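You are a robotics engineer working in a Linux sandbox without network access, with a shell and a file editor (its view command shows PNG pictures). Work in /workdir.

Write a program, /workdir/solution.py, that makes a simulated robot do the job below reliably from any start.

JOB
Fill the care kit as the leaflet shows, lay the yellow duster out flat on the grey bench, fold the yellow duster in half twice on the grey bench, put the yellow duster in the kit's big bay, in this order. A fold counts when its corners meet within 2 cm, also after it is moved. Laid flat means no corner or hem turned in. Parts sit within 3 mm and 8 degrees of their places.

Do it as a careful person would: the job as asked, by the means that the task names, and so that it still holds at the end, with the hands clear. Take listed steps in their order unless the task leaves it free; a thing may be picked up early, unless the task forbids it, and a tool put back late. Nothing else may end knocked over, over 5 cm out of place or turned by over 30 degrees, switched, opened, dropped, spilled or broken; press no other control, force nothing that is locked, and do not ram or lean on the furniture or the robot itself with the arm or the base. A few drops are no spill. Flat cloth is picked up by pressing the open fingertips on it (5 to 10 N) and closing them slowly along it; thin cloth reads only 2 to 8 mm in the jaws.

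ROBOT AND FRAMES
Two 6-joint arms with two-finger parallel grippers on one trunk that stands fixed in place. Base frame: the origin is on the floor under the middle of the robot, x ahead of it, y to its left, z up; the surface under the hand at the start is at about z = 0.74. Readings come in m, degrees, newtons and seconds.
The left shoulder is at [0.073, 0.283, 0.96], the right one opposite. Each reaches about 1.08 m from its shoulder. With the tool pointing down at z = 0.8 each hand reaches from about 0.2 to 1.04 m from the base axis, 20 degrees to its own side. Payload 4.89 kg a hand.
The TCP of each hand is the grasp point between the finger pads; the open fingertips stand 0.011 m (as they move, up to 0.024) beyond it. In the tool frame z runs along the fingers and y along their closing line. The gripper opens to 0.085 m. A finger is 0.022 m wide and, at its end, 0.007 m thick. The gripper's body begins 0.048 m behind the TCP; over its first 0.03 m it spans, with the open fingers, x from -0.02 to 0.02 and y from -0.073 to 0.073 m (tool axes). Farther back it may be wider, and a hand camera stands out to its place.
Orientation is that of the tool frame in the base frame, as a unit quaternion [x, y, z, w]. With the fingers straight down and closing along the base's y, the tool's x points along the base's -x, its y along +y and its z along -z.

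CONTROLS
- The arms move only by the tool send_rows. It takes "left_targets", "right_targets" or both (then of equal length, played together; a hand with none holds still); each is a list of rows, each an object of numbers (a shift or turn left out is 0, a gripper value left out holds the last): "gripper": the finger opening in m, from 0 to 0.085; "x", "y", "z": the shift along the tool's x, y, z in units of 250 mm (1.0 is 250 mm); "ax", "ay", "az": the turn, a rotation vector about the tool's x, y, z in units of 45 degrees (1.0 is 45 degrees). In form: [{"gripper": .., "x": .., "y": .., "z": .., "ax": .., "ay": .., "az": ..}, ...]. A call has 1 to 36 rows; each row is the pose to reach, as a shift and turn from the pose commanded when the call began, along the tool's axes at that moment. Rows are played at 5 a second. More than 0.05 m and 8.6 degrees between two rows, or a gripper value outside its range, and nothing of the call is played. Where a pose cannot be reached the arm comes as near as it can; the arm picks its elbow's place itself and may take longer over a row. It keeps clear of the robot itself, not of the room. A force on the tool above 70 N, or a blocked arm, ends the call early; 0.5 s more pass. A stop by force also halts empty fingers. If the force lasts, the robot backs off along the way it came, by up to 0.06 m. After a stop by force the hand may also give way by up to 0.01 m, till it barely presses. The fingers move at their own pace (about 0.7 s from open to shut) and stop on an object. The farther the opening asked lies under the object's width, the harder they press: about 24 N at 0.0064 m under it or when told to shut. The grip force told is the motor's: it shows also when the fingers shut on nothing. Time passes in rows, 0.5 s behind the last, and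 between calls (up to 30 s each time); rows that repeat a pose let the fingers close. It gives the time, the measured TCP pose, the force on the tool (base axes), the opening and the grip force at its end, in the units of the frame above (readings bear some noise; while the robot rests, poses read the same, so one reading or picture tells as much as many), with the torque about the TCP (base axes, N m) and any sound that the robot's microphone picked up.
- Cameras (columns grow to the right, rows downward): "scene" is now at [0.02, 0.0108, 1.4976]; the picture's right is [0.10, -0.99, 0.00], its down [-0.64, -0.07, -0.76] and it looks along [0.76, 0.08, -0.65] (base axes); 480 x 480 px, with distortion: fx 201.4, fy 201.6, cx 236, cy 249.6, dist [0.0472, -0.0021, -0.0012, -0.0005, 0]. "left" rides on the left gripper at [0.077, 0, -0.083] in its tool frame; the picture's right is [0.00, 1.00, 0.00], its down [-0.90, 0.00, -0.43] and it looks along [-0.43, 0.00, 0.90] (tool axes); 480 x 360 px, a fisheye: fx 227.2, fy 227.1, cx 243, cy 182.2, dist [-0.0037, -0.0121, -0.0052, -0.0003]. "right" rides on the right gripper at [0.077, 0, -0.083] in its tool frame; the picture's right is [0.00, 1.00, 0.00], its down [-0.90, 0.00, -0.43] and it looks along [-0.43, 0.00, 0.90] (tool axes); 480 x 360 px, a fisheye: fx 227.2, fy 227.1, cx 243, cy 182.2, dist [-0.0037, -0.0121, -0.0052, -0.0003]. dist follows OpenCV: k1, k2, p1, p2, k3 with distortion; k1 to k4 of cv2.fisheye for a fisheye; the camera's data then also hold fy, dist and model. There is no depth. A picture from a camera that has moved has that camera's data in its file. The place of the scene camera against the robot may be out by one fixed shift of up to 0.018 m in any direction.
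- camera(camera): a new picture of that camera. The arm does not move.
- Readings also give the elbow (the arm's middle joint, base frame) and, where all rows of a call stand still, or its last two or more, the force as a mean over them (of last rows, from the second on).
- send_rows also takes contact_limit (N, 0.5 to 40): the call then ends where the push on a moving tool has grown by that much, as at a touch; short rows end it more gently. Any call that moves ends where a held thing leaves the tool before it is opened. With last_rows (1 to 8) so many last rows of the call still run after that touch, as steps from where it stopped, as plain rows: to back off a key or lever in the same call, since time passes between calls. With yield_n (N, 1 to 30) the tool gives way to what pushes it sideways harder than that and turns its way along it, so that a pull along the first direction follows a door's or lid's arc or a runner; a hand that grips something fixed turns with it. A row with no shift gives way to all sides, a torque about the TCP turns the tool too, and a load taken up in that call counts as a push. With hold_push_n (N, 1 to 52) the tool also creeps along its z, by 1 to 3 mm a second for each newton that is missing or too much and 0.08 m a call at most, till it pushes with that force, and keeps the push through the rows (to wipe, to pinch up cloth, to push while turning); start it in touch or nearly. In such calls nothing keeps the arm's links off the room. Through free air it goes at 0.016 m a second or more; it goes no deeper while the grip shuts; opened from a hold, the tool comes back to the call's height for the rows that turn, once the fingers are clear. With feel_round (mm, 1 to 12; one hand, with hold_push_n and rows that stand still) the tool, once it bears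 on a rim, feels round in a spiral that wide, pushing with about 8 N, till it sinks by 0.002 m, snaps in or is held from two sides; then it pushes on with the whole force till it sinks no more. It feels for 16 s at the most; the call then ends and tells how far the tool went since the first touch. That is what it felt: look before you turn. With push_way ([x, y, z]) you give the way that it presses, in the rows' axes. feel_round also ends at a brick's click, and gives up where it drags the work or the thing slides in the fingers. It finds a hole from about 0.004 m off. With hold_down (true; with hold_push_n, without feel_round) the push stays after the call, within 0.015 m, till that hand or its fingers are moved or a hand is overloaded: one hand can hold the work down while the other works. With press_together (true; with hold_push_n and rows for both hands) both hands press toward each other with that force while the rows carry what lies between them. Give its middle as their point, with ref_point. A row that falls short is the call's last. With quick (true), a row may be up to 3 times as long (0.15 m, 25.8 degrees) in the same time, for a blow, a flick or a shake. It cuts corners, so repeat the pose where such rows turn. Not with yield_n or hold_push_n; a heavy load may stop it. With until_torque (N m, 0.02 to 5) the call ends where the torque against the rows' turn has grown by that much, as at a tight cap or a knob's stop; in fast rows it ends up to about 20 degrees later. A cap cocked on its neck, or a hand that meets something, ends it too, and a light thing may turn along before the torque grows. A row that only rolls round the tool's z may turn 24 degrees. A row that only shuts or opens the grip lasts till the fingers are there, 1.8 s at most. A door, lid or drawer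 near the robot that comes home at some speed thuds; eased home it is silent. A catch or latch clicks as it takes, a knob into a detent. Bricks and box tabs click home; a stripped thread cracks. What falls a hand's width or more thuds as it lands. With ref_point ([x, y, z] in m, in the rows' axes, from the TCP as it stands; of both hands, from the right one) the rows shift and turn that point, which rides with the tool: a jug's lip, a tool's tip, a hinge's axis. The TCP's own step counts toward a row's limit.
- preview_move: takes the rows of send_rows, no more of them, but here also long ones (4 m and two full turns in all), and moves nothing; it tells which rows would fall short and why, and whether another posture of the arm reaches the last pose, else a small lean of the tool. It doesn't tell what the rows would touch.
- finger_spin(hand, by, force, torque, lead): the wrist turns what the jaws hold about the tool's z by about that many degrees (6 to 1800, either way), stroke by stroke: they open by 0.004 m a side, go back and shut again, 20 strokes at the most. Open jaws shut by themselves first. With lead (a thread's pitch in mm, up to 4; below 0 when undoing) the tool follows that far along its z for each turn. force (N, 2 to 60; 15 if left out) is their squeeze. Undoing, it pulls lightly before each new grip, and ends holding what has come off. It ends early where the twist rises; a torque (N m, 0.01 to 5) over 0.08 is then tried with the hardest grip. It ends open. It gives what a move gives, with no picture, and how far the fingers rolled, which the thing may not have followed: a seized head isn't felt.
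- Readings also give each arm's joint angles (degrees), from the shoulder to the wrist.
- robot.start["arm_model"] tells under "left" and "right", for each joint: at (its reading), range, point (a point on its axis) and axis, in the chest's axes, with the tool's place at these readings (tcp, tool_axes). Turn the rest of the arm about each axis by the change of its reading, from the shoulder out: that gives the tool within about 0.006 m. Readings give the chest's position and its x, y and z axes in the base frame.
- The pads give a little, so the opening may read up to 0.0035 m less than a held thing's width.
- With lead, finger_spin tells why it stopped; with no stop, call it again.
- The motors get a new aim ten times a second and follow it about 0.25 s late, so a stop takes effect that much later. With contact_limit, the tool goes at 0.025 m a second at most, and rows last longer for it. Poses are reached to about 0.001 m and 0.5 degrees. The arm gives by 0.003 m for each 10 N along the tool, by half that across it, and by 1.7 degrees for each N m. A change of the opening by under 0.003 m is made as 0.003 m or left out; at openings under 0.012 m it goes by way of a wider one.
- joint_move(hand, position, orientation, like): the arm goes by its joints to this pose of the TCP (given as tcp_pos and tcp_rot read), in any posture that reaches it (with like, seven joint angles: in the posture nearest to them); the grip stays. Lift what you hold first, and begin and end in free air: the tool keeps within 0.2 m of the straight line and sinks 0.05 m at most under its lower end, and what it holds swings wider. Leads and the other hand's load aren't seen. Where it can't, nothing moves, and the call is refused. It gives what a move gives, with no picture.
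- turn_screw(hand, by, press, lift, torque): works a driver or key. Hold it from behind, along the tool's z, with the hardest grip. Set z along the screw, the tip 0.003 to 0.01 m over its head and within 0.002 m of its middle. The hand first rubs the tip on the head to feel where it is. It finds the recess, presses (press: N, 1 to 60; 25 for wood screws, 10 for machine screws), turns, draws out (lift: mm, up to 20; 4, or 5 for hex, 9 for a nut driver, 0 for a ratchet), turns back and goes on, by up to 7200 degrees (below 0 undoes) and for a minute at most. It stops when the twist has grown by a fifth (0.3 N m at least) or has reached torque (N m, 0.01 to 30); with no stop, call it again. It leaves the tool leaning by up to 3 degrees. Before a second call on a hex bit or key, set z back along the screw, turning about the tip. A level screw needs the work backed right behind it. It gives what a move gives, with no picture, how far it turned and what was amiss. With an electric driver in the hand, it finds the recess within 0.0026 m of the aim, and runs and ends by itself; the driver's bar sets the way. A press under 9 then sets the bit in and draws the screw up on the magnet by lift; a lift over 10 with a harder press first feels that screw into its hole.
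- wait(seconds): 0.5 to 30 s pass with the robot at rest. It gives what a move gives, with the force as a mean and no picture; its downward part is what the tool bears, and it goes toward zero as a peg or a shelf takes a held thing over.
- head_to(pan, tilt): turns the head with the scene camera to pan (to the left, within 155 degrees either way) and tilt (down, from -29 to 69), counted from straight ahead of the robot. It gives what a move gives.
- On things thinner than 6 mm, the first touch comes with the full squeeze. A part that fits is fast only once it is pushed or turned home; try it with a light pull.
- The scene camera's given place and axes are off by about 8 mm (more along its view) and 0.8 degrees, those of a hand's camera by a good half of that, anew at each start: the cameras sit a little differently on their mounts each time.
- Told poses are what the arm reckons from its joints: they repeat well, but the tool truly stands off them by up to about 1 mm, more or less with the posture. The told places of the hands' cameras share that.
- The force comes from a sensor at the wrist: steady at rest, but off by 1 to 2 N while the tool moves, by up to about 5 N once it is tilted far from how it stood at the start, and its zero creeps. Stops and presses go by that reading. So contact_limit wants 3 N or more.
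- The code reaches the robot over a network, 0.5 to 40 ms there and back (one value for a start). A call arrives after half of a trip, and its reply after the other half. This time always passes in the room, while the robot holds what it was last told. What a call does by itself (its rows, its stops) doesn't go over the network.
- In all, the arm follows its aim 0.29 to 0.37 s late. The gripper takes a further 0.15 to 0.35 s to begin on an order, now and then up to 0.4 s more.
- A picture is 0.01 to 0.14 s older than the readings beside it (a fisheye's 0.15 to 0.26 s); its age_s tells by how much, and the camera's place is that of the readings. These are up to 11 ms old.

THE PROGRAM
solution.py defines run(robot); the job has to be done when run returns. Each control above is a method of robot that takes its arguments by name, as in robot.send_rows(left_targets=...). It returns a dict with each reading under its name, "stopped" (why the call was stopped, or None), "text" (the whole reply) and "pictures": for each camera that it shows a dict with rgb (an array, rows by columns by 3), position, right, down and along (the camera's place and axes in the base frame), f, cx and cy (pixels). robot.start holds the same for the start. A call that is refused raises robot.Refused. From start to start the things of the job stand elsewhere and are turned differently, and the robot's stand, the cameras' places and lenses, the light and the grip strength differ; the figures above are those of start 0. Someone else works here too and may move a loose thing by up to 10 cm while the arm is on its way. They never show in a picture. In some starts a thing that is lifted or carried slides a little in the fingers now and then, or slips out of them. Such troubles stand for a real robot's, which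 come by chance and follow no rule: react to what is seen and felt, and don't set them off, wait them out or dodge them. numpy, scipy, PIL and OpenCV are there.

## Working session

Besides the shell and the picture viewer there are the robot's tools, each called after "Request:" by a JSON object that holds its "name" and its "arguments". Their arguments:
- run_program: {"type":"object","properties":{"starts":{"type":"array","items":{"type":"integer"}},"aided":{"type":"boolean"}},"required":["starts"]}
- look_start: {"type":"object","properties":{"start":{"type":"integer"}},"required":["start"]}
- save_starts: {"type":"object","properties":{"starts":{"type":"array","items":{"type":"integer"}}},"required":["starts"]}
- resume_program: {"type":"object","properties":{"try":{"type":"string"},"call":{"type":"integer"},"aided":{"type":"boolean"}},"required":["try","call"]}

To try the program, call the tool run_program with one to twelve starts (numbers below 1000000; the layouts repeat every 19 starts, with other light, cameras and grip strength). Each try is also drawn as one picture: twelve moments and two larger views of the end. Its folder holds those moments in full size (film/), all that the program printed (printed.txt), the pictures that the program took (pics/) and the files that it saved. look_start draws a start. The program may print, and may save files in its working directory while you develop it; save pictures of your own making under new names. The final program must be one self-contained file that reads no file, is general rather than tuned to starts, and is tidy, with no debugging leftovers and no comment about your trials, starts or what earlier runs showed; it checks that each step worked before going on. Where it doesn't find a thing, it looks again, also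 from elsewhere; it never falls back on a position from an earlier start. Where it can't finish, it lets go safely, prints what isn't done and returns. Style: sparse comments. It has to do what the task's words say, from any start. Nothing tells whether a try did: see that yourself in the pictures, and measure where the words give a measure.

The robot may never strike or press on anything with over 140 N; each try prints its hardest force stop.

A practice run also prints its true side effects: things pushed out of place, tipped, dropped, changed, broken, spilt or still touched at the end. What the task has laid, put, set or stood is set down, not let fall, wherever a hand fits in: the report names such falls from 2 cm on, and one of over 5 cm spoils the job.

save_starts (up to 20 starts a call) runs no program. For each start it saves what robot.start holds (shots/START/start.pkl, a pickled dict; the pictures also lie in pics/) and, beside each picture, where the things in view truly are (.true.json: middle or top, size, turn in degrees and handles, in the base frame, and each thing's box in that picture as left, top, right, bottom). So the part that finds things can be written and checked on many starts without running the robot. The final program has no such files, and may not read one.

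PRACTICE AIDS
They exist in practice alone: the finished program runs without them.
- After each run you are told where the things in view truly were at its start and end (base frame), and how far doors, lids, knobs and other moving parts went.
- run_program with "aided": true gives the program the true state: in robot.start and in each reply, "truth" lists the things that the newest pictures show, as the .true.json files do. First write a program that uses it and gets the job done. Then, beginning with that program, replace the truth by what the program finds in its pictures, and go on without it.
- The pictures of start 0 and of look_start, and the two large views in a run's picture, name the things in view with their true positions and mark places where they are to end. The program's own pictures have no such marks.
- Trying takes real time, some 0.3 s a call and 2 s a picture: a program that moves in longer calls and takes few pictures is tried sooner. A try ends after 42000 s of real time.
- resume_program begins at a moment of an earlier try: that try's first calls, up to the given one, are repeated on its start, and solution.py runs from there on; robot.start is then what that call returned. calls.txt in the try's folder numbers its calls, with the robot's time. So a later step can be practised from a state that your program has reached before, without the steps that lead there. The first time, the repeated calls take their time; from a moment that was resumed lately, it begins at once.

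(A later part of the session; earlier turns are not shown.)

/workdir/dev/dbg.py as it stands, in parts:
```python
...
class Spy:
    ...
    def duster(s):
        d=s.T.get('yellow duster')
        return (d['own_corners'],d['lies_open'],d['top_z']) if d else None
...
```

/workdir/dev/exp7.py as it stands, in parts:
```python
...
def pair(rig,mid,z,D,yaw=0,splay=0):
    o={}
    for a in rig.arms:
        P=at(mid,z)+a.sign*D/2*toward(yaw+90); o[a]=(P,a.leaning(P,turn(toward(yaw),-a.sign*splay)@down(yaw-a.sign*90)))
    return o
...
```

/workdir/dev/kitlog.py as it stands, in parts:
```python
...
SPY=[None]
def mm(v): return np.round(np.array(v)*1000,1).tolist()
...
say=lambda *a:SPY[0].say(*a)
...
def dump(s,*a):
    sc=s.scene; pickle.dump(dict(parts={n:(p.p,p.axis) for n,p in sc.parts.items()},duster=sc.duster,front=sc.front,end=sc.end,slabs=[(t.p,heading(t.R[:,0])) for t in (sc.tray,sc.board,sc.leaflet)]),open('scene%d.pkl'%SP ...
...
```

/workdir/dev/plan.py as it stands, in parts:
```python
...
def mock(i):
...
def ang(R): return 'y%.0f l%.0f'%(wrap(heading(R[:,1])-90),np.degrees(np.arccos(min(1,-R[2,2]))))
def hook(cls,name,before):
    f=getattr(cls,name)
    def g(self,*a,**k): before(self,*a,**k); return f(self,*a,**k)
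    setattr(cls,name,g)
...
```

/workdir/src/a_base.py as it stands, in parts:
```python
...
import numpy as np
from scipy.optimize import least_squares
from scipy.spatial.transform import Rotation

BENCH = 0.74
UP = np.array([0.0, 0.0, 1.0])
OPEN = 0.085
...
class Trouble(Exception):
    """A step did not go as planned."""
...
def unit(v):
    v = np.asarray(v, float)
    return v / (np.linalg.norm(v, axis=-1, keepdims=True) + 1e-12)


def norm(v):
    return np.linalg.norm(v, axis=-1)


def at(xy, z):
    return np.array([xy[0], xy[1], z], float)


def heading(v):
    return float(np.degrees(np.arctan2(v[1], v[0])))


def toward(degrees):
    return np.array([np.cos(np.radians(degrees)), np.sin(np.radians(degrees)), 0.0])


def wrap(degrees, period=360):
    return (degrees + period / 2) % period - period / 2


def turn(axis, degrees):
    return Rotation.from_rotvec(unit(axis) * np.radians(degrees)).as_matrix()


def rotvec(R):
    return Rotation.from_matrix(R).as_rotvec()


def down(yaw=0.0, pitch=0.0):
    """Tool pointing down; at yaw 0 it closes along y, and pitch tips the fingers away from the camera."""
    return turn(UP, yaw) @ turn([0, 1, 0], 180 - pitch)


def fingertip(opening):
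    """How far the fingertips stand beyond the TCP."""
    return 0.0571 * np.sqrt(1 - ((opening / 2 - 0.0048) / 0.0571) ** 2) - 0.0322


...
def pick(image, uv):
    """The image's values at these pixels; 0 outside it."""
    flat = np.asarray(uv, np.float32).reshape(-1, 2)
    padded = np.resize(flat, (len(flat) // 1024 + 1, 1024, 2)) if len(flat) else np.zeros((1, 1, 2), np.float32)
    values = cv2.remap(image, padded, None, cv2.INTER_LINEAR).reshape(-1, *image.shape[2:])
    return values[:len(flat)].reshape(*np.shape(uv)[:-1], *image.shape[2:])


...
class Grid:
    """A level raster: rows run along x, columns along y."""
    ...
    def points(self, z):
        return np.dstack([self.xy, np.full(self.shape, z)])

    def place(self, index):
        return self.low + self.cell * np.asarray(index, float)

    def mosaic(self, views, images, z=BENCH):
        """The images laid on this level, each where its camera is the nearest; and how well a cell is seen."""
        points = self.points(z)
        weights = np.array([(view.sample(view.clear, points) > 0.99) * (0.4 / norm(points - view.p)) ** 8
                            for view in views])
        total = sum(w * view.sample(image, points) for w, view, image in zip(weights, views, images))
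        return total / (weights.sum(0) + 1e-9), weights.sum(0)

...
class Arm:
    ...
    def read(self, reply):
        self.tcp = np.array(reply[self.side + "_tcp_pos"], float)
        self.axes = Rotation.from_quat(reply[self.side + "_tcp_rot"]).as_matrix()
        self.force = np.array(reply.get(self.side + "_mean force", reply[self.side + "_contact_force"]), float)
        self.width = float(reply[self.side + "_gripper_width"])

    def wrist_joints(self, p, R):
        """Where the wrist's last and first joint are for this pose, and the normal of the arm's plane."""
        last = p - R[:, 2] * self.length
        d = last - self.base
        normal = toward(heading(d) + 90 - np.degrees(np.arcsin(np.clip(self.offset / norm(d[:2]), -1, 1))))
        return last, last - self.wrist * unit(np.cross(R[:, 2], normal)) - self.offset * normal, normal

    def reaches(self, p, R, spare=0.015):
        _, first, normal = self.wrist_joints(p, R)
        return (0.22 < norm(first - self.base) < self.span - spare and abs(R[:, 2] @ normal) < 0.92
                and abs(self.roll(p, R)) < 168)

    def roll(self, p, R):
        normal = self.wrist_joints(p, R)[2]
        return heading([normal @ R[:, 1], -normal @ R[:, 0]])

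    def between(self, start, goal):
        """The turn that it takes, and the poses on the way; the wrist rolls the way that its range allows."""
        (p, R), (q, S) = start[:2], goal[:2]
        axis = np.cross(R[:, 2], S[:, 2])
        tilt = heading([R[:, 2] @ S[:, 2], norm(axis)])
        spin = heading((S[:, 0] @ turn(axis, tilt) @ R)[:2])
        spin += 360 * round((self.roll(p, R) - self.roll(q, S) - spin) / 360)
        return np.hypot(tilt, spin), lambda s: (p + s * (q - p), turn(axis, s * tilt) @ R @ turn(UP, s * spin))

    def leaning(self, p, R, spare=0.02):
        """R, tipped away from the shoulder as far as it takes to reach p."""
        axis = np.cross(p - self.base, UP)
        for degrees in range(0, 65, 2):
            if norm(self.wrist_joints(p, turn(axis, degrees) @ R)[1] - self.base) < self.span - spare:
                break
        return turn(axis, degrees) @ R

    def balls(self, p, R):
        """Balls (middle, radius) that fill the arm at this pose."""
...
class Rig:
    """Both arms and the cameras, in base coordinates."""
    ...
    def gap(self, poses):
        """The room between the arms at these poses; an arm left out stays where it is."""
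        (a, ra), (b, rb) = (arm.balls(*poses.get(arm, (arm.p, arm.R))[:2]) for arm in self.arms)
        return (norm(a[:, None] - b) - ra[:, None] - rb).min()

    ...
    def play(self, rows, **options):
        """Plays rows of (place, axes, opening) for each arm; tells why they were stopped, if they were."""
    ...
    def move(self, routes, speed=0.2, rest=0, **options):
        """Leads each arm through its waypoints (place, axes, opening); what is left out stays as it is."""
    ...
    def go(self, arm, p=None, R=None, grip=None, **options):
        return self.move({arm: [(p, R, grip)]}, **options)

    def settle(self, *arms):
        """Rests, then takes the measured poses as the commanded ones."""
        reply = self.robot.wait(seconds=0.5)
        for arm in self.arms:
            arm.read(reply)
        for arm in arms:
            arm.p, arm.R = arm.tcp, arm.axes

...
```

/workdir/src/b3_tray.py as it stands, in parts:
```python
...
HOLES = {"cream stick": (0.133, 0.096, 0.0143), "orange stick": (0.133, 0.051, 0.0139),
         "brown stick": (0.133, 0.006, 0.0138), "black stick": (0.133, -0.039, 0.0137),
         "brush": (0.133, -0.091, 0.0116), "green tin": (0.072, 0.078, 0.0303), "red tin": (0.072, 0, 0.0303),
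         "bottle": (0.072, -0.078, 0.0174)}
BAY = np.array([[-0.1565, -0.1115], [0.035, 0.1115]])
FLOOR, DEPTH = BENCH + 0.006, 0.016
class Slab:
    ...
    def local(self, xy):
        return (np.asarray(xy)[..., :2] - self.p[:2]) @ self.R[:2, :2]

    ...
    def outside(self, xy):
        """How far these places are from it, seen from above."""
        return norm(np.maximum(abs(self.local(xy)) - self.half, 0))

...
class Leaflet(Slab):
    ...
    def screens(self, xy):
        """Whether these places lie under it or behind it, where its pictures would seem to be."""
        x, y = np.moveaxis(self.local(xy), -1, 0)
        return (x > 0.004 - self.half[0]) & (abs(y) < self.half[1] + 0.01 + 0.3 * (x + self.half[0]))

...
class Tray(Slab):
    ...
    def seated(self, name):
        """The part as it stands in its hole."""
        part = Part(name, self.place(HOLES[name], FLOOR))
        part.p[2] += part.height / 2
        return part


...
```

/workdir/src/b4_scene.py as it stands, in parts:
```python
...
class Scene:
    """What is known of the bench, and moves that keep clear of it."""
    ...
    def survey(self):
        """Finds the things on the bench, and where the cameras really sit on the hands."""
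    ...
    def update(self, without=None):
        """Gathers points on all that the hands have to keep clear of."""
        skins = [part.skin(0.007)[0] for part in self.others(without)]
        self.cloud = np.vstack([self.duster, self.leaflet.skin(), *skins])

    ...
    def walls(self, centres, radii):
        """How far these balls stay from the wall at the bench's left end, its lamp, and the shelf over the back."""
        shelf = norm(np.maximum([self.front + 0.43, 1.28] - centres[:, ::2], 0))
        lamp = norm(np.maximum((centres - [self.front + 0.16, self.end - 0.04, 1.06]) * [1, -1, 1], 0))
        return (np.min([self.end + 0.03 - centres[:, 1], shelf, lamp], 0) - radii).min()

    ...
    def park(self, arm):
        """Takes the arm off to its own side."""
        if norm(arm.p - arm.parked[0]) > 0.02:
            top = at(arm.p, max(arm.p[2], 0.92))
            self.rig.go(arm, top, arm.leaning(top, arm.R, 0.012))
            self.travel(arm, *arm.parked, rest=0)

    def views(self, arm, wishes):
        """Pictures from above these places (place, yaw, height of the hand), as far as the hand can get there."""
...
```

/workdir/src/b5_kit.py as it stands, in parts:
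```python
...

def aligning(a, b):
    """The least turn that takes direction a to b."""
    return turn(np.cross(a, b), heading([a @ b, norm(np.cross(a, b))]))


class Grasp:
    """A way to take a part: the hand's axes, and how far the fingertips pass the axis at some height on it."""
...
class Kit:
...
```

View /workdir/dev/a.png

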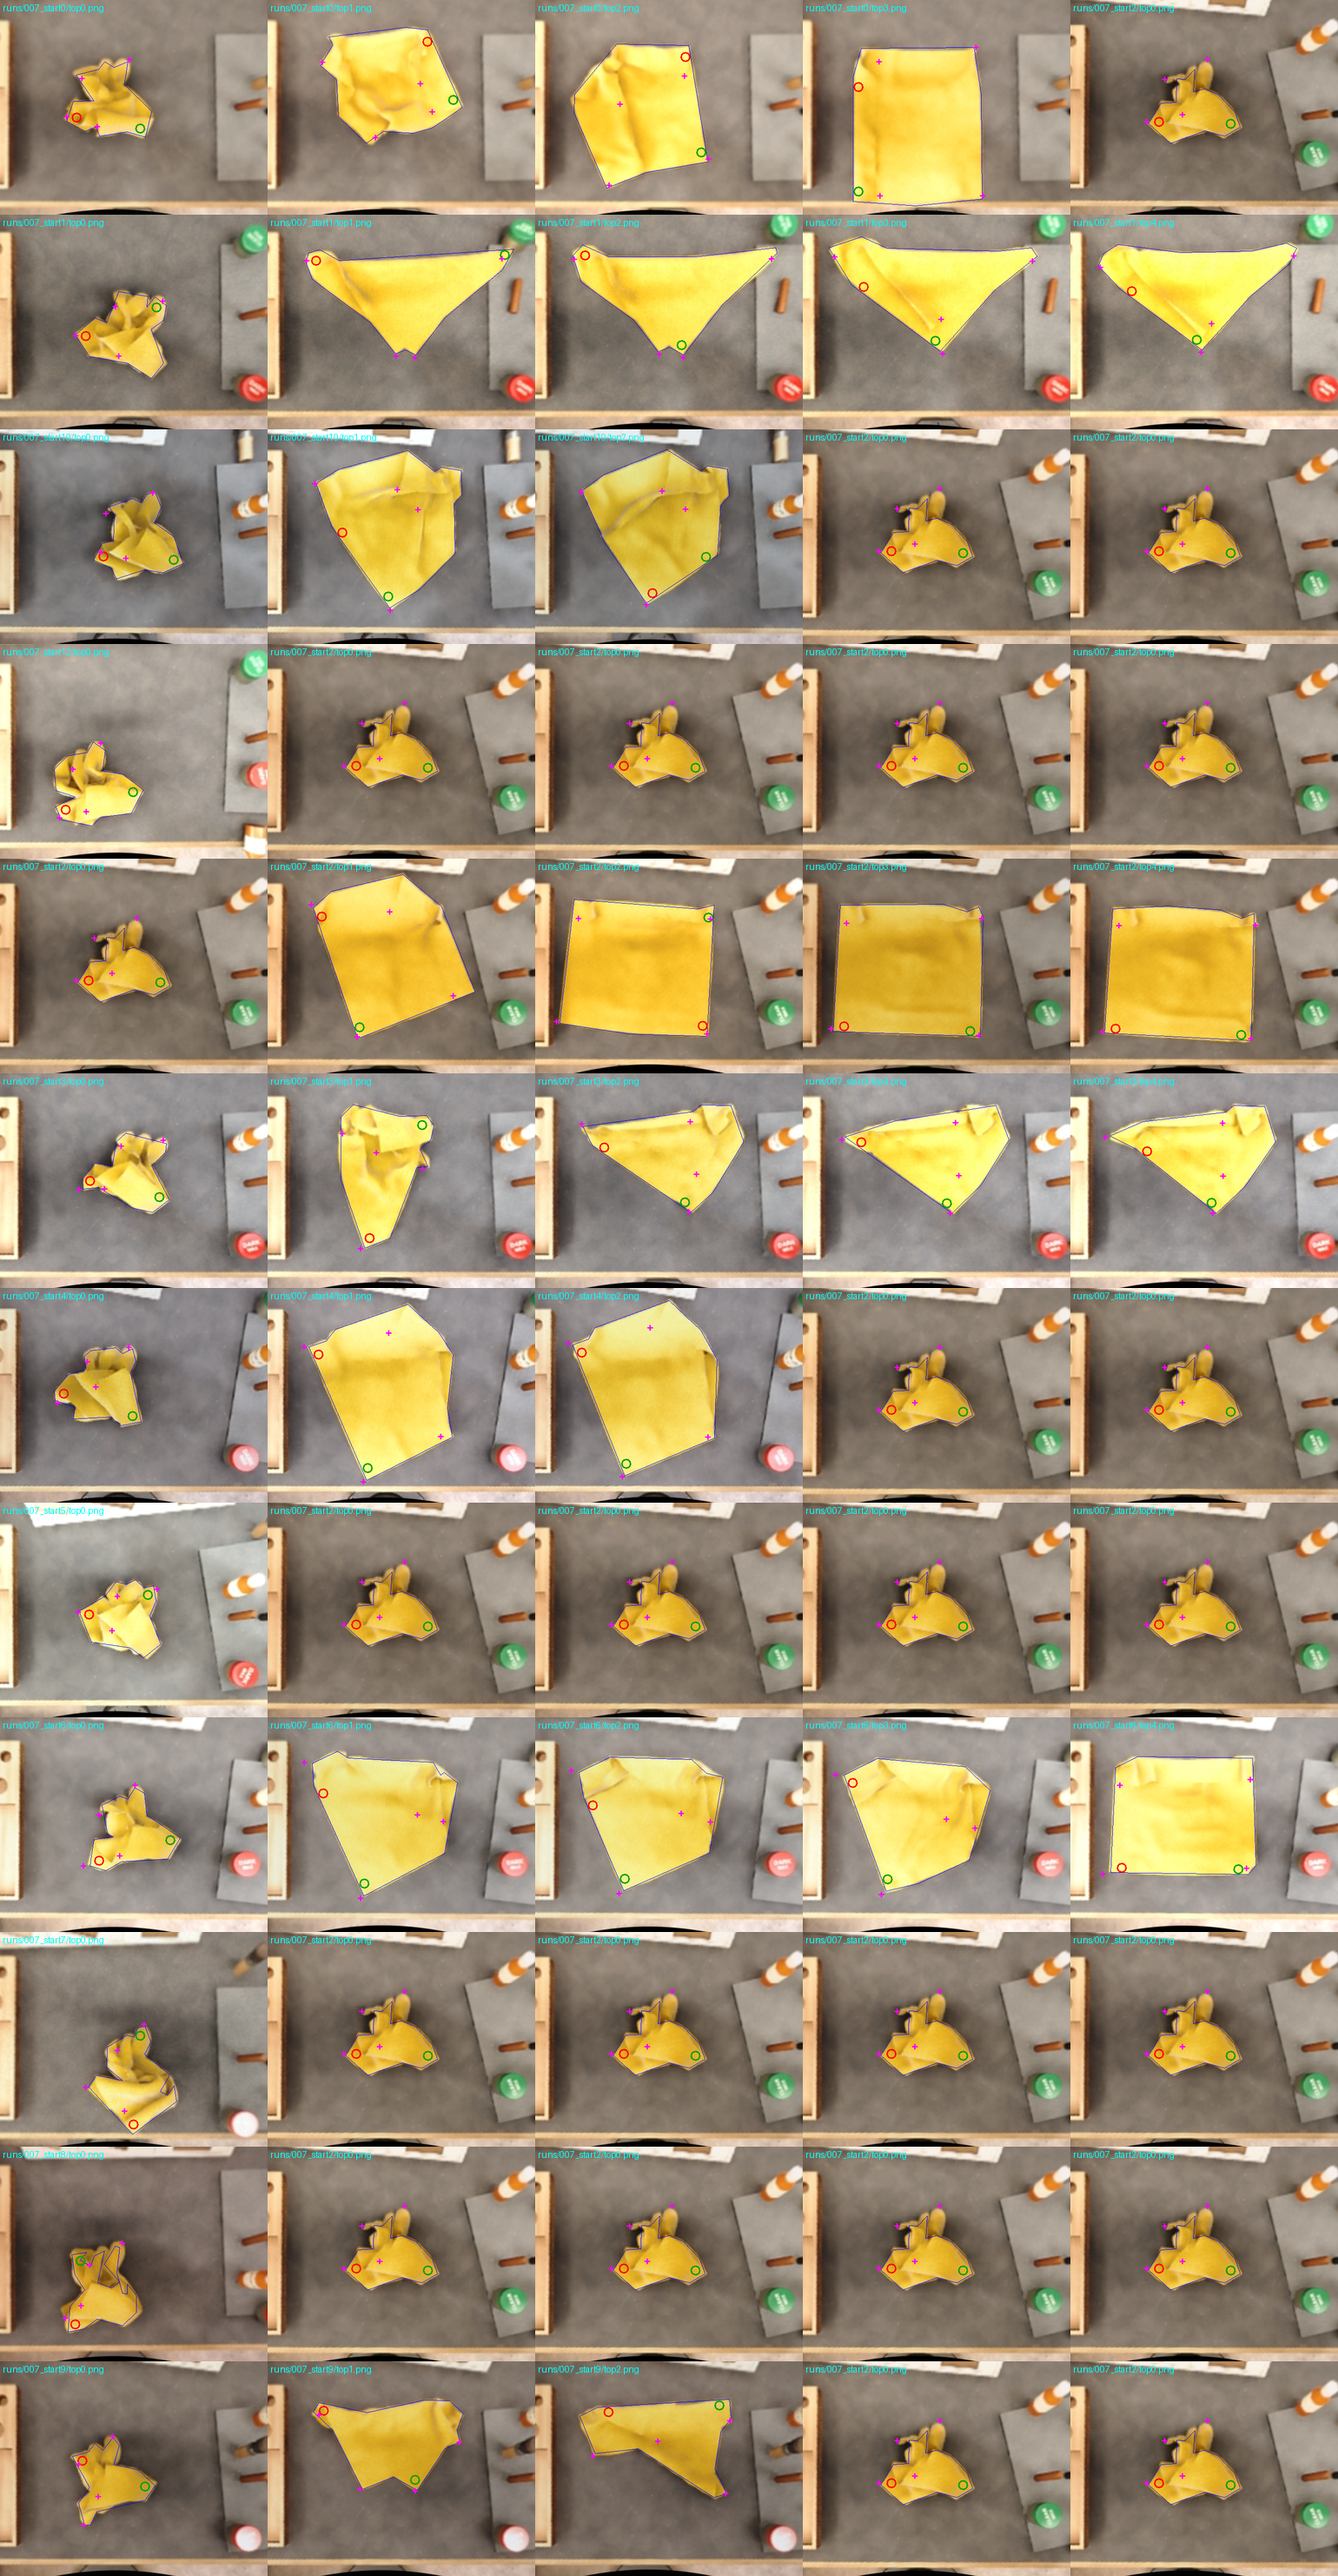

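```bash
cd /workdir && cat > src/c1_outline.py <<'EOF'


# ---------------------------------------------------------------- seeing the duster

SIDE, PINCH, TIP = 0.313, 0.044, fingertip(0)


class Outline:
    """The duster from above; its points run anticlockwise, a millimetre apart."""

    def __init__(self, views, grid, allowed, z):
        yellow, seen = grid.mosaic(views, [view.yellow() for view in views], z)
        mask = cv2.morphologyEx(np.uint8((yellow > 0.5) & allowed), cv2.MORPH_OPEN, np.ones((7, 7)))
        contours = cv2.findContours(mask, cv2.RETR_EXTERNAL, cv2.CHAIN_APPROX_NONE)[0]
        contour = max(contours, key=cv2.contourArea, default=None)
        self.area = 0 if contour is None else cv2.contourArea(contour) * grid.cell ** 2 / SIDE ** 2
        if self.area < 0.04:
            raise Trouble("the duster is not in sight")
        self.grid, self.mask = grid, cv2.drawContours(np.zeros_like(mask), [contour], 0, 1, -1)
        self.open = cv2.erode(np.uint8((seen > 0) & allowed), np.ones((5, 5)), borderValue=0)
        raw = gaussian_filter1d(grid.place(contour[:, 0, ::-1]), 1.5, axis=0, mode="wrap")
        raw = raw if cv2.contourArea(np.float32(raw), True) > 0 else raw[::-1]
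        run = np.cumsum(norm(raw - np.roll(raw, 1, 0)))
        steps = np.arange(0, run[-1], 0.001)
        self.points = np.column_stack([*(np.interp(steps, run, v, period=run[-1]) for v in raw.T), np.full(len(steps), z)])
        self.middle = at(grid.xy[self.mask > 0].mean(0), z)
        self.whole = self.holds(self.points, self.open).all()
        self.quad = self.quadrangle()

    def holds(self, points, mask=None):
        index = (points[..., :2] - self.grid.low) / self.grid.cell
        return pick(self.mask if mask is None else mask, index[..., ::-1]) > 0

    def stretch(self, i, j):
        return np.roll(self.points, -i, 0)[:(j - i) % len(self.points) + 1]

    def angles(self, reach):
        """The inner angle at each point, between the points so many millimetres off."""
        a, b = (np.roll(self.points, s * reach, 0) - self.points for s in (-1, 1))
        return np.degrees(np.arctan2(np.cross(a, b)[:, 2], (a * b).sum(1))) % 360

    def tips(self):
        """The outline's corners, each with a mark from 0 to 1 for looking like a corner of the cloth."""
        near, middling, far = map(self.angles, (14, 28, 55))
        tips = np.flatnonzero((middling == minimum_filter1d(middling, 41, mode="wrap")) & (middling < 150))
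        return [(k, np.exp(-(max(near[k] - 104, 0) / 16) ** 2 - ((middling[k] - 95) / 17) ** 2 - ((far[k] - 92) / 22) ** 2))
                for k in tips]

    def quadrangle(self):
        """Where straight lines along its four sides meet; the first side is the one nearest to the robot."""
        yaw = wrap(cv2.minAreaRect(np.float32(self.points[:, :2]))[2], 90)
        ends = [np.argmax(self.points @ toward(yaw + way)) for way in (135, 225, 315, 45)]
        lines = []
        for i, j in zip(ends, np.roll(ends, -1)):
            side = self.stretch(i, j if j != i else j + 2)
            side = side[len(side) // 12:len(side) - len(side) // 12, :2]
            normal = np.linalg.svd(side - side.mean(0), full_matrices=False)[2][1]
            lines.append([*normal, normal @ side.mean(0)])
        pairs = np.stack([np.roll(lines, 1, 0), lines], 1)
        return np.array([at(np.linalg.lstsq(pair[:, :2], pair[:, 2], rcond=None)[0], self.middle[2]) for pair in pairs])

    def sides(self):
        return norm(np.roll(self.quad, -1, 0) - self.quad)

    def flaw(self):
        """How far the outline strays from its quadrangle, and the quadrangle's corners from the outline."""
        quad = np.float32(self.quad[:, :2])
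        strays = max(abs(cv2.pointPolygonTest(quad, p[:2].tolist(), True)) for p in self.points[::4])
        return strays, max(norm(self.points - corner).min() for corner in self.quad)

    def footing(self, tip, along, inward, front):
        """The place nearest to this tip where both fingertips stand on the cloth."""
        a, b = (v.reshape(-1, 1) for v in np.meshgrid(np.arange(0.014, 0.1, 0.002), np.arange(-0.02, 0.07, 0.002)))
        places = tip + a * along + b * inward
        pads = places[:, None] + [0.009 * s * along + 0.027 * t * inward for s in (-1, 1) for t in (-1, 1)]
        good = self.holds(pads).all(1) & (pads[..., 0] > front + 0.004).all(1)
        return places[np.argmin(np.where(good, (a + abs(b - 0.03)).ravel(), 1))] if good.any() else None

    def holds_to_spread(self, front, last):
        """Pairs of places to lift it by, as (worth, places, inward, whether along a hem); last is the last drag."""
        found = []
        for (i, first), (j, second) in itertools.permutations(self.tips(), 2):
            a, b = self.points[[i, j]]
            length, along = norm(b - a), unit(b - a)
            inward = np.cross(UP, along)
            bulge = abs((self.stretch(i, j) - a) @ inward).max()
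            hem = (0.16 < length < SIDE + 0.02 and bulge < 0.016 and max(first, second) > 0.25
                   and self.holds(self.stretch(i, j), self.open).mean() > 0.7)
            worth = min(length, 0.28) + 0.05 * (first + second) - 2 * max(length - 0.33, 0)
            if hem:
                worth = 0.3 + (0.4 + first + second) * min(length / 0.3, 1) ** 3 * (1 + 0.3 * inward @ last - 15 * bulge)
            places = self.footing(a, along, inward, front), self.footing(b, -along, inward, front)
            if length > 0.11 and all(place is not None for place in places):
                found.append((worth, places, inward, hem))
        return sorted(found, key=lambda option: -option[0])
EOF
cat > src/c2_duster.py <<'EOF'


# ---------------------------------------------------------------- spreading, folding and stowing the duster

def pose(arm, tip, yaw):
    """The hand's pose with its shut fingertips at this place, leaning as far as its reach asks."""
    R = arm.leaning(tip + TIP * UP, down(yaw), 0.022)
    return tip - TIP * R[:, 2], R


def standing(arm, place, yaw, opening, tilt=np.eye(3)):
    """The pose with open fingertips just above this place; for reach it leans only about the closing line."""
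    for pitch in sorted(range(-30, 31, 3), key=abs):
        R = tilt @ down(yaw, pitch)
        p = at(place, BENCH + 0.009 + 0.011 * abs(R[2, 0])) - fingertip(opening) * R[:, 2]
        if arm.reaches(p - 0.03 * R[:, 2], R, 0.008):
            break
    return p, R


class Duster:
    def __init__(self, scene):
        self.scene, self.rig = scene, scene.rig
        self.arms = self.rig.arms
        self.front, self.y = scene.front, scene.tray.p[1] - 0.305
        self.last = np.zeros(3)
        scene.duster = np.zeros((0, 3))
        scene.update()

    def pack(self):
        for _ in range(4):
            try:
                return self.stow(self.fold_again(self.fold(self.spread())))
            except Trouble as trouble:
                print("duster:", trouble)
                self.let_go()
        raise Trouble("the duster is not folded and in its bay")

    def lookout(self):
        return {arm: (*pose(arm, at([self.front + 0.17, self.y + arm.sign * 0.17], 1.02), -90 * arm.sign), PINCH)
                for arm in self.arms}

    def look(self, z=BENCH + 0.002):
        scene = self.scene
        self.rig.move({arm: [(*pose(arm, at(arm.p + [0, 0.04 * arm.sign, 0], max(arm.p[2], 0.9)), arm.yaw()),), (p, R, OPEN)]
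                       for arm, (p, R, _) in self.lookout().items()}, rest=3)
        grid = Grid([self.front - 0.02, self.y - 0.36], [self.front + 0.5, self.y + 0.3], 0.001)
        allowed = (grid.xy[..., 0] > self.front + 0.001) & (scene.tray.outside(grid.xy) > 0.003)
        self.views = [self.rig.look(arm) for arm in self.arms]
        return Outline(self.views, grid, allowed & ~scene.leaflet.screens(grid.xy), z)

    def clearance(self, route, opening=PINCH):
        """The least room that the arms have on their way through these poses; below 0 if they cannot go there."""
        least = 0.03
        for start, goal in zip(route, route[1:]):
            ways = {arm: arm.between(start[arm], goal[arm]) for arm in goal}
            count = max(max(angle / 20, norm(goal[arm][0] - start[arm][0]) / 0.04) for arm, (angle, _) in ways.items())
            for s in np.linspace(0, 1, 2 + int(count))[1:]:
                poses = {arm: way(s) for arm, (_, way) in ways.items()}
                if not all(arm.reaches(*poses[arm], 0.003) for arm in poses):
                    return -1
                least = min(least, self.rig.gap(poses) - 0.018,
                            *(self.scene.room(arm, *poses[arm], opening)[0] - 0.002 for arm in poses))
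                if least < 0:
                    return least
        return least

    def follow(self, route, speed=0.15, rest=0):
        self.rig.move({arm: [step[arm] for step in route] for arm in route[0]}, speed, rest)

    def abreast(self, middle, z, apart, way, yaws):
        """Both hands' poses about this middle; way is the heading from the right one to the left one."""
        return {arm: pose(arm, at(middle, z) + arm.sign * apart / 2 * toward(way), way + yaws[arm]) for arm in self.arms}

    def approach(self, spots, opening):
        """The way from where the hands are down to these poses."""
        def above(arm, height, aside):
            p = spots[arm][0] + [0, aside * arm.sign, height]
            return p, arm.leaning(p, spots[arm][1], 0.012), opening

        return [{arm: (arm.p, arm.R) for arm in spots}, {arm: above(arm, 0.16, 0.07) for arm in spots},
                {arm: above(arm, 0.1, 0) for arm in spots}, spots]

    def gather(self, spots, opening, shifts=None):
        """Presses the open fingertips on the cloth and shuts them; shifts keeps one of them from sliding."""
        route = self.approach(spots, opening)
        self.follow(route[1:-1], 0.2, 1)
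        self.rig.move({arm: [spot] for arm, spot in spots.items()}, 0.06, 1)
        grips = [opening] * 9 + list(np.arange(opening, 0.012, -0.004 if shifts else -0.01))[1:] + [0, 0, 0]
        self.rig.play({arm: [(arm.p + (shifts[arm] * (opening - before) / 2 if shifts else 0), arm.R, grip)
                             for grip, before in zip(grips, [opening] + grips)] for arm in spots},
                      hold_push_n=8 if shifts else 7)
        self.rig.move({arm: [(arm.p + 0.012 * UP, None, 0)] for arm in spots}, 0.05, 1)
        if min(arm.width for arm in spots) < 0.0012:
            raise Trouble("the fingers did not get hold of it")

    def let_go(self):
        self.rig.settle(*self.arms)
        for arm in self.arms:
            if arm.grip == 0 and arm.width < 0.001:
                self.rig.go(arm, grip=PINCH, rest=1)
        holding = [arm for arm in self.arms if arm.grip == 0]
        if holding and max(arm.p[2] for arm in holding) > BENCH + 0.07:
            self.follow([{arm: pose(arm, at(arm.p, 1.06), arm.yaw()) for arm in self.arms}])
            for x, z in (0.1, 1.06), (0.12, 0.95), (0.26, BENCH + 0.02):
                self.follow([{arm: pose(arm, at([self.front + x, self.y + arm.sign * (0.07 if arm in holding else 0.22)], z if arm in holding else 1.02),
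                                        -90 * arm.sign) for arm in self.arms}])
        self.rig.move({arm: [(None, None, PINCH)] for arm in self.arms}, rest=1)

    def is_flat(self, outline):
        strays, blunt = outline.flaw()
        return outline.whole and min(outline.sides()) > SIDE - 0.015 and strays < 0.009 and blunt < 0.008

    def spread(self):
        """Lifts it by two places and drags it out over the bench, until it lies flat."""
        for _ in range(12):
            outline = self.look()
            if self.is_flat(outline):
                return outline
            try:
                self.drag_out(*self.choose_drag(outline))
            except Trouble as trouble:
                print("duster:", trouble)
                self.let_go()
        raise Trouble("it does not come to lie flat")

    def drag_route(self, apart, yaws, away):
        y = self.y - max(apart / 2 - 0.15, 0)
        steps = ([(0.06, 1.11), (-0.025, 1.11), (-0.025, 0.855), (0.1, 0.795), (0.265, 0.762), (0.305, 0.757)] if away else
                 [(0.3, 1.075), (0.335, 1.045), (0.09, 0.775), (0.05, 0.76)])
        steps.append((steps[-1][0], BENCH + 0.004))
        return [self.abreast([self.front + x, y], z, apart, 90, yaws) for x, z in steps]

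    def choose_drag(self, outline):
        for _, places, inward, hem in outline.holds_to_spread(self.front, self.last):
            plans = []
            for (p, q), *turns in itertools.product((places, places[::-1]), (-180, 0), (0, -180)):
                way, apart, yaws = heading(p - q), norm(p - q), dict(zip(self.arms, turns))
                away = not hem or inward @ toward(way - 90) < 0
                spots = {arm: standing(arm, place, way + yaws[arm], PINCH) for arm, place in zip(self.arms, (p, q))}
                lifted = [self.abreast((p + q) / 2, z, apart, way, yaws) for z in (0.82, 0.92)]
                if abs(wrap(way - 90)) < 115:
                    room = self.clearance(self.approach(spots, PINCH) + lifted + self.drag_route(apart, yaws, away))
                    plans.append((min(room, 0.01) - 1e-5 * abs(wrap(way - 90)), room, spots, lifted, apart, yaws, away))
            best = max(plans, key=lambda plan: plan[0])
            if best[1] > 0:
                return best[2:]
        raise Trouble("the hands find no two places to take it by")

    def drag_out(self, spots, lifted, apart, yaws, away):
        self.last = np.zeros(3)
        self.gather(spots, PINCH)
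        self.follow([*lifted, self.drag_route(apart, yaws, away)[0]], rest=3)
        self.rig.move({arm: [(arm.p + [0, arm.sign * (0.44 - apart) / 2, 0],)] for arm in self.arms}, contact_limit=3)
        self.rig.settle(*self.arms)
        apart = max(norm(self.arms[0].p - self.arms[1].p) - 0.018, apart - 0.003)
        self.rig.move({arm: [(None, None, 0)] for arm in self.arms})
        if min(arm.width for arm in self.arms) < 0.001:
            raise Trouble("it slipped out of the fingers")
        route = self.drag_route(apart, yaws, away)
        self.follow(route[:-1], 0.13)
        self.follow(route[-1:], 0.05)
        self.release()
        self.last = toward(0 if away else 180)

    def release(self, sweep=None):
        self.rig.move({arm: [(None, None, 0.04)] for arm in self.arms}, rest=1)
        if sweep:
            self.follow(sweep, 0.05)
        self.rig.move({arm: [(arm.p + 0.04 * UP, arm.leaning(arm.p + 0.04 * UP, arm.R, 0.008))] for arm in self.arms}, 0.1)

    def fold(self, outline):
        """Lifts it by the middles of two hems, so that it hangs in half, and lays it down sideways."""
        a, b, c, d = outline.quad
        along = unit(c + d - a - b)
        near, far = (a + b) / 2 + 0.014 * along, (c + d) / 2 - 0.014 * along
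        apart, y = norm(far - near), np.clip(0, self.y - 0.09, self.y + 0.09)
        side = 1 if y > self.y - 0.02 else -1
        plans = []
        for (p, q), *turns in itertools.product(((near, far), (far, near)), (0, 180), (0, 180)):
            way, yaws = heading(p - q), dict(zip(self.arms, turns))
            spots = {arm: standing(arm, place, way + yaws[arm], PINCH) for arm, place in zip(self.arms, (p, q))}
            route = [self.abreast((p + q) / 2, z, apart, way, yaws) for z in (0.8, 0.925)]
            route += [self.abreast([self.front + 0.175, y + side * s], z, apart, 180 * (abs(way) > 90), yaws)
                      for s, z in ((-0.19, 0.925), (-0.19, 0.886), (-0.07, 0.859), (0.055, 0.76), (0.07, 0.755),
                                   (0.07, 0.751), (0.1, 0.751))]
            plans.append((self.clearance(self.approach(spots, PINCH) + route), spots, route))
        room, spots, route = max(plans, key=lambda plan: plan[0])
        if room < 0:
            raise Trouble("the hands have no room for the first fold")
        self.gather(spots, PINCH)
        self.follow(route[:4], 0.12, 3)
        self.follow(route[4:-1], 0.1)
        self.release(route[-1:])
        outline = self.look(BENCH + 0.004)
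        self.check(outline, SIDE)
        return outline

    def check(self, outline, length):
        sides = outline.sides()
        if not outline.whole or abs(sides[::2] - SIDE / 2).max() > 0.012 or abs(sides[1::2] - length).max() > 0.015:
            raise Trouble("its corners do not meet")

    def plough(self, outline, bite, tilt):
        """Poses to shove up all layers of its far edge, with the outer fingertips on the bare bench."""
        a, b, c, d = outline.quad
        inward, across = unit(a + b - c - d), unit(d - c)
        opening = bite + 0.011
        places = d - 0.016 * across, c + 0.016 * across
        return {arm: standing(arm, place + inward * (bite - opening / 2), heading(inward) + 90 * arm.sign, opening,
                              turn(np.cross(inward, UP), tilt)) for arm, place in zip(self.arms, places)}, opening, inward

    def fold_again(self, outline):
        """Takes the far end over to the near one."""
        a, b, c, d = outline.quad
        spots, opening, inward = self.plough(outline, 0.045, 3.5)
        length, yaws = norm(a + b - c - d) / 2, dict(zip(self.arms, (-180, 0)))
        steps = ((0.08, 0.795), (0.16, 0.855), (length - 0.085, 0.79), (length - 0.058, 0.754), (length - 0.053, 0.749),
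                 (length + 0.035, 0.749))
        route = [self.abreast((c + d) / 2 + s * inward, z, norm(d - c) - 0.032, heading(inward) - 90, yaws) for s, z in steps]
        if self.clearance(self.approach(spots, opening) + route, opening) < 0:
            raise Trouble("the hands have no room for the second fold")
        self.gather(spots, opening, dict.fromkeys(spots, inward))
        self.follow(route[:-2], 0.1, 1)
        self.release(route[-2:])
        outline = self.look(BENCH + 0.007)
        self.check(outline, SIDE / 2)
        return outline

    def stow(self, outline):
        """Takes it by its last fold, and draws it into the bay over the near rim."""
        tray = self.scene.tray
        a, b, c, d = outline.quad
        spots, opening, inward = self.plough(outline, 0.04, 5)
        apart, yaws = norm(d - c) - 0.032, dict(zip(self.arms, (-180, 0)))
        route = [self.abreast((c + d) / 2 + s * inward, z, apart, heading(inward) - 90, yaws)
                 for s, z in ((0.06, 0.815), (0.1, 0.925))]
        route += [self.abreast(tray.place((BAY[0, 0] + s, 0), 0), z, apart, heading(tray.R[:, 1]), yaws)
                  for s, z in ((-0.07, 0.925), (-0.07, 0.845), (0.03, 0.825), (0.11, 0.775), (0.135, 0.758))]
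        if self.clearance(self.approach(spots, opening) + route, 0.04) < 0:
            raise Trouble("the hands have no room to stow it")
        self.gather(spots, opening, dict.fromkeys(spots, inward))
        self.follow(route[:4], 0.12, 2)
        self.follow(route[4:], 0.08, 1)
        self.release()
        self.follow([route[2]])
        self.scene.park(self.rig.right)
        self.views = self.scene.views(self.rig.left, [(tray.place((-0.02, 0), 0), 0, 0.25)])
        grid = Grid(tray.p - 0.3, tray.p + 0.2, 0.001)
        return Outline(self.views, grid, tray.local(grid.xy)[..., 0] < BAY[1, 0] + 0.004, FLOOR + 0.007)
EOF
python3 - <<'EOF'
f='/workdir/src/a_base.py'; s=open(f).read()
s=s.replace("from scipy.optimize import least_squares\n","from scipy.ndimage import gaussian_filter1d, minimum_filter1d\n")
s=s.replace("""    def between(self, start""","""    def yaw(self):
        return heading((aligning(self.R[:, 2], -UP) @ self.R)[:, 1]) - 90

    def between(self, start""")
al='''def aligning(a, b):
    """The least turn that takes direction a to b."""
    return turn(np.cross(a, b), heading([a @ b, norm(np.cross(a, b))]))


'''
s=s.replace("def rotvec(R):",al+"def rotvec(R):")
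open(f,'w').write(s)
f='/workdir/src/b5_kit.py'; s=open(f).read(); s=s.replace(al,''); open(f,'w').write(s)
EOF
cat > dev/clothlog.py <<'EOF'
REC=[]
def pv(v): return (v.rgb,v.p,v.R,v.focal,v.middle,v.k,v.hand)
_oi=Outline.__init__
def oi(s,views,grid,allowed,z):
    t=SPY[0].duster(); sc=SC[0]
    REC.append(dict(n=SPY[0].n,views=[pv(v) for v in views],low=grid.low,shape=grid.shape,allowed=np.packbits(allowed),z=z,true=t,front=sc.front,tray=(sc.tray.p,heading(sc.tray.R[:,0])),stage=STAGE[0],last=DU[0].last))
    pickle.dump(REC,open('looks.pkl','wb'))
    _oi(s,views,grid,allowed,z)
    c=np.array(t[0]); d=norm(c[:,None]-c)
    say('LOOK',STAGE[0],'area %.2f'%s.area,'open',t[1],'whole',int(s.whole),'sides',mm(s.sides()),'flaw',mm(s.flaw()),'true',mm([d[0,1],d[1,2],d[2,3],d[3,0],d[0,2],d[1,3]]),'top',t[2])
Outline.__init__=oi
STAGE=['']; SC=[None]; DU=[None]
for nm in ('spread','fold','fold_again','stow'): hook(Duster,nm,before=lambda s,*a,nm=nm:STAGE.__setitem__(0,nm))
hook(Duster,'__init__',before=lambda s,sc:(SC.__setitem__(0,sc),DU.__setitem__(0,s)))
def _g(s,spots,*a):
    REC[-1]['spots']=[p+R[:,2]*0.02 for p,R in spots.values()]; pickle.dump(REC,open('looks.pkl','wb'))
hook(Duster,'gather',before=_g)
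hook(Duster,'drag_out',before=lambda s,spots,l,apart,yaws,away:say('DRAG away',away,'apart %.3f'%apart,list(yaws.values()),[ang(R) for p,R in spots.values()]))
hook(Duster,'release',before=lambda s,*a:say('  release apart %.3f'%norm(s.arms[0].p-s.arms[1].p),[a.width for a in s.arms]))
_p=Rig.play
def p2(s,rows,**o):
    r=_p(s,rows,**o)
    if 'hold_push_n' in o and 'feel_round' not in o: say('  pinch z',[round(a.tcp[2],4) for a in rows],[a.width for a in rows],[round(a.force[2],1) for a in rows])
    return r
Rig.play=p2
hook(Duster,'let_go',before=lambda s:say('  LETGO',[a.width for a in s.arms]))
EOF
cat > dev/exp14.py <<'EOF'
@quiet
def run(robot):
    spy=SPY[0]=Spy(robot); rig=Rig(spy); scene=Scene(rig); scene.survey()
    scene.parts={n:scene.tray.seated(n) for n in HOLES}
    d=Duster(scene); d.stow(d.fold_again(d.fold(d.spread()))); say('ALL DONE')
EOF
cat > dev/cplan.py <<'EOF'
from plan import *
# offline check of the cloth routes with ideal outlines
def rect(sc,x0,x1,y0,y1,yaw=0):
    g=Grid([sc.front-.02,sc.end-1.1],[sc.front+.5,sc.end-.3],.001); c=np.array([x0+x1,y0+y1])/2
    m=(abs((g.xy-c)@turn(UP,yaw)[:2,:2])<np.array([x1-x0,y1-y0])/2).all(-1)
    g.mosaic=lambda *a:(m*1.,np.ones(m.shape)); return Outline([],g,np.ones(m.shape,bool),.742)
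if __name__=='__main__':
  for i in map(int,sys.argv[1:]):
    import io,contextlib
    with contextlib.redirect_stdout(io.StringIO()): sc=mock(i)
    Kit(sc); sc.parts={n:sc.tray.seated(n) for n in HOLES}; d=Duster(sc); f=sc.front; out=[]
    def home():
        for a,(p,R,g) in d.lookout().items(): a.p,a.R=p,R
    log=[]; cl=Duster.clearance
    d.clearance=lambda *a:log.append(cl(d,*a)) or log[-1]
    def stop(spots,*a): raise StopIteration(spots)
    d.gather=stop
    y=np.clip(0,d.y-.09,d.y+.09)
    for nm,o in (('fold',rect(sc,f+.02,f+.333,d.y-.157,d.y+.157)),('fold_again',rect(sc,f+.02,f+.333,y-.078,y+.078)),('stow',rect(sc,f+.02,f+.177,y-.078,y+.078))):
        home(); log.clear()
        try: getattr(d,nm)(o)
        except StopIteration as e: out.append('%s %.3f %s'%(nm,max(log),[ang(R) for p,R in e.value.values()]))
        except Trouble: out.append('%s FAIL %.3f'%(nm,max(log)))
    res=''
    for yaw in (0,30,60):
        o=rect(sc,f+.03,f+.33,d.y-.15,d.y+.15,yaw); opts=o.holds_to_spread(f,np.zeros(3))
        for op in [op for op in opts if op[3]]:
            home(); o.holds_to_spread=lambda *a:[op]
            try: r=d.choose_drag(o); res+='A' if r[-1] else 'T'
            except Trouble: res+='(%d)'%heading(-op[2])
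        res+=' '
    print(i,*out,res)
EOF
cd dev; time python3 cplan.py 0 2 3 5 6 7 8 9 10 12 15 16 17 2>&1 | tr -d "'"
```

```text
0 fold 0.030 [y-0 l0, y-0 l9] fold_again 0.021 [y-90 l3, y90 l3] stow 0.011 [y-90 l5, y90 l5] TATA (29)ATT A(60)TT 
2 fold 0.030 [y-180 l0, y0 l0] fold_again 0.021 [y-90 l3, y90 l3] stow 0.013 [y-90 l5, y90 l5] TATA AATT AATT 
3 fold 0.030 [y0 l0, y0 l0] fold_again 0.021 [y-90 l3, y90 l3] stow 0.012 [y-90 l5, y90 l5] TATA AATT AATT 
5 fold 0.030 [y180 l0, y-0 l0] fold_again 0.020 [y-90 l3, y90 l3] stow FAIL -0.002 TATA AATT (-29)ATT 
6 fold 0.030 [y180 l0, y-0 l0] fold_again 0.021 [y-90 l3, y90 l3] stow 0.020 [y-90 l5, y90 l5] TATT AATT AATT 
7 fold 0.021 [y-180 l0, y0 l0] fold_again 0.021 [y-90 l3, y90 l3] stow FAIL -1.000 TATA AATT AATT 
8 fold 0.030 [y-180 l0, y0 l0] fold_again 0.021 [y-90 l3, y90 l3] stow 0.015 [y-90 l5, y90 l5] TATA AATT AATT 
9 fold 0.021 [y-180 l0, y0 l0] fold_again 0.021 [y-90 l3, y90 l3] stow 0.019 [y-90 l5, y90 l5] TATA AATT AATT 
10 fold 0.030 [y-180 l0, y0 l0] fold_again 0.021 [y-90 l3, y90 l3] stow FAIL -1.000 TATA AATT AATT 
12 fold 0.026 [y0 l0, y180 l0] fold_again 0.021 [y-90 l3, y90 l5] stow 0.021 [y-90 l5, y90 l5] TATA (29)ATT A(60)TT 
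15 fold 0.030 [y-0 l0, y180 l0] fold_again 0.021 [y-90 l3, y90 l3] stow FAIL -0.005 TATA AATT AATT 
16 fold FAIL -0.002 fold_again 0.009 [y-90 l3, y90 l3] stow 0.017 [y-90 l5, y90 l5] TATA AATT AATT 
17 fold FAIL -0.002 fold_again 0.009 [y-90 l3, y90 l3] stow 0.017 [y-90 l5, y90 l5] TATT AATT AATT 
real	1m3.059s
user	1m2.948s
sys	0m0.222s
```

```bash
cd /workdir/dev && cat > t4.py <<'EOF'
from cplan import *
import io,contextlib
def why(d,route,opening=PINCH):
    out=[]
    for k,goal in enumerate(route):
        out.append('%d g%.0f'%(k,1000*d.rig.gap(goal))+''.join(' %s%s r%.0f w%.0f'%(a.side[0],'' if a.reaches(*goal[a][:2],.003) else '!d%.2f'%norm(a.wrist_joints(*goal[a][:2])[1]-a.base),1000*d.scene.room(a,*goal[a][:2],opening)[0],1000*d.scene.walls(*a.balls(*goal[a][:2]))) for a in goal))
    return ' | '.join(out)
for i,nm in ((5,'stow'),(7,'stow'),(15,'stow'),(16,'fold')):
    with contextlib.redirect_stdout(io.StringIO()): sc=mock(i)
    Kit(sc); sc.parts={n:sc.tray.seated(n) for n in HOLES}; d=Duster(sc); f=sc.front
    for a,(p,R,g) in d.lookout().items(): a.p,a.R=p,R
    log=[]; cl=Duster.clearance; d.clearance=lambda *a:log.append((cl(d,*a),a)) or log[-1][0]
    y=np.clip(0,d.y-.09,d.y+.09)
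    try: getattr(d,nm)(rect(sc,f+.02,f+.177,y-.078,y+.078) if nm=='stow' else rect(sc,f+.02,f+.333,d.y-.157,d.y+.157))
    except Trouble: pass
    print(i,why(d,*max(log,key=lambda l:l[0])[1]))
EOF
python3 t4.py
```

```text
5 0 g256 l r100 w218 r r100 w218 | 1 g179 l r100 w218 r r100 w218 | 2 g39 l r100 w244 r r100 w244 | 3 g39 l r100 w301 r r100 w307 | 4 g39 l r100 w298 r r100 w319 | 5 g39 l r100 w272 r r100 w319 | 6 g16 l r100 w113 r r100 w295 | 7 g16 l!d0.20 r100 w113 r r100 w295 | 8 g27 l r79 w79 r r100 w295 | 9 g31 l r59 w63 r r54 w284 | 10 g32 l r28 w60 r r26 w283
7 0 g256 l r100 w156 r r100 w218 | 1 g179 l r100 w175 r r100 w218 | 2 g39 l r100 w201 r r100 w244 | 3 g39 l r80 w201 r r100 w306 | 4 g39 l r100 w198 r r100 w319 | 5 g39 l r100 w171 r r100 w319 | 6 g36 l r100 w113 r r100 w295 | 7 g36 l!d0.21 r59 w59 r r100 w295 | 8 g37 l r42 w42 r r100 w295 | 9 g38 l r32 w32 r r54 w294 | 10 g38 l r28 w32 r r26 w293
15 0 g256 l r100 w218 r r100 w218 | 1 g179 l r100 w218 r r100 w218 | 2 g39 l r100 w244 r r100 w244 | 3 g39 l r100 w306 r r100 w306 | 4 g39 l r100 w319 r r100 w319 | 5 g39 l r100 w319 r r100 w319 | 6 g13 l r100 w113 r r100 w295 | 7 g13 l r100 w113 r r100 w295 | 8 g29 l r88 w88 r r100 w298 | 9 g54 l r59 w72 r r58 w313 | 10 g60 l r28 w69 r r31 w316
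16 0 g256 l r100 w130 r r100 w218 | 1 g144 l r100 w139 r r99 w99 | 2 g84 l r100 w131 r r100 w142 | 3 g84 l r100 w131 r r84 w229 | 4 g84 l r100 w131 r r100 w181 | 5 g84 l r100 w131 r r88 w88 | 6 g82 l r100 w118 r r90 w90 | 7 g82 l r100 w118 r r100 w114 | 8 g84 l r100 w131 r r100 w133 | 9 g84 l r100 w145 r r22 w217 | 10 g84 l r100 w147 r r7 w222 | 11 g84 l r100 w147 r r7 w225 | 12 g84 l r100 w151 r r0 w225
```

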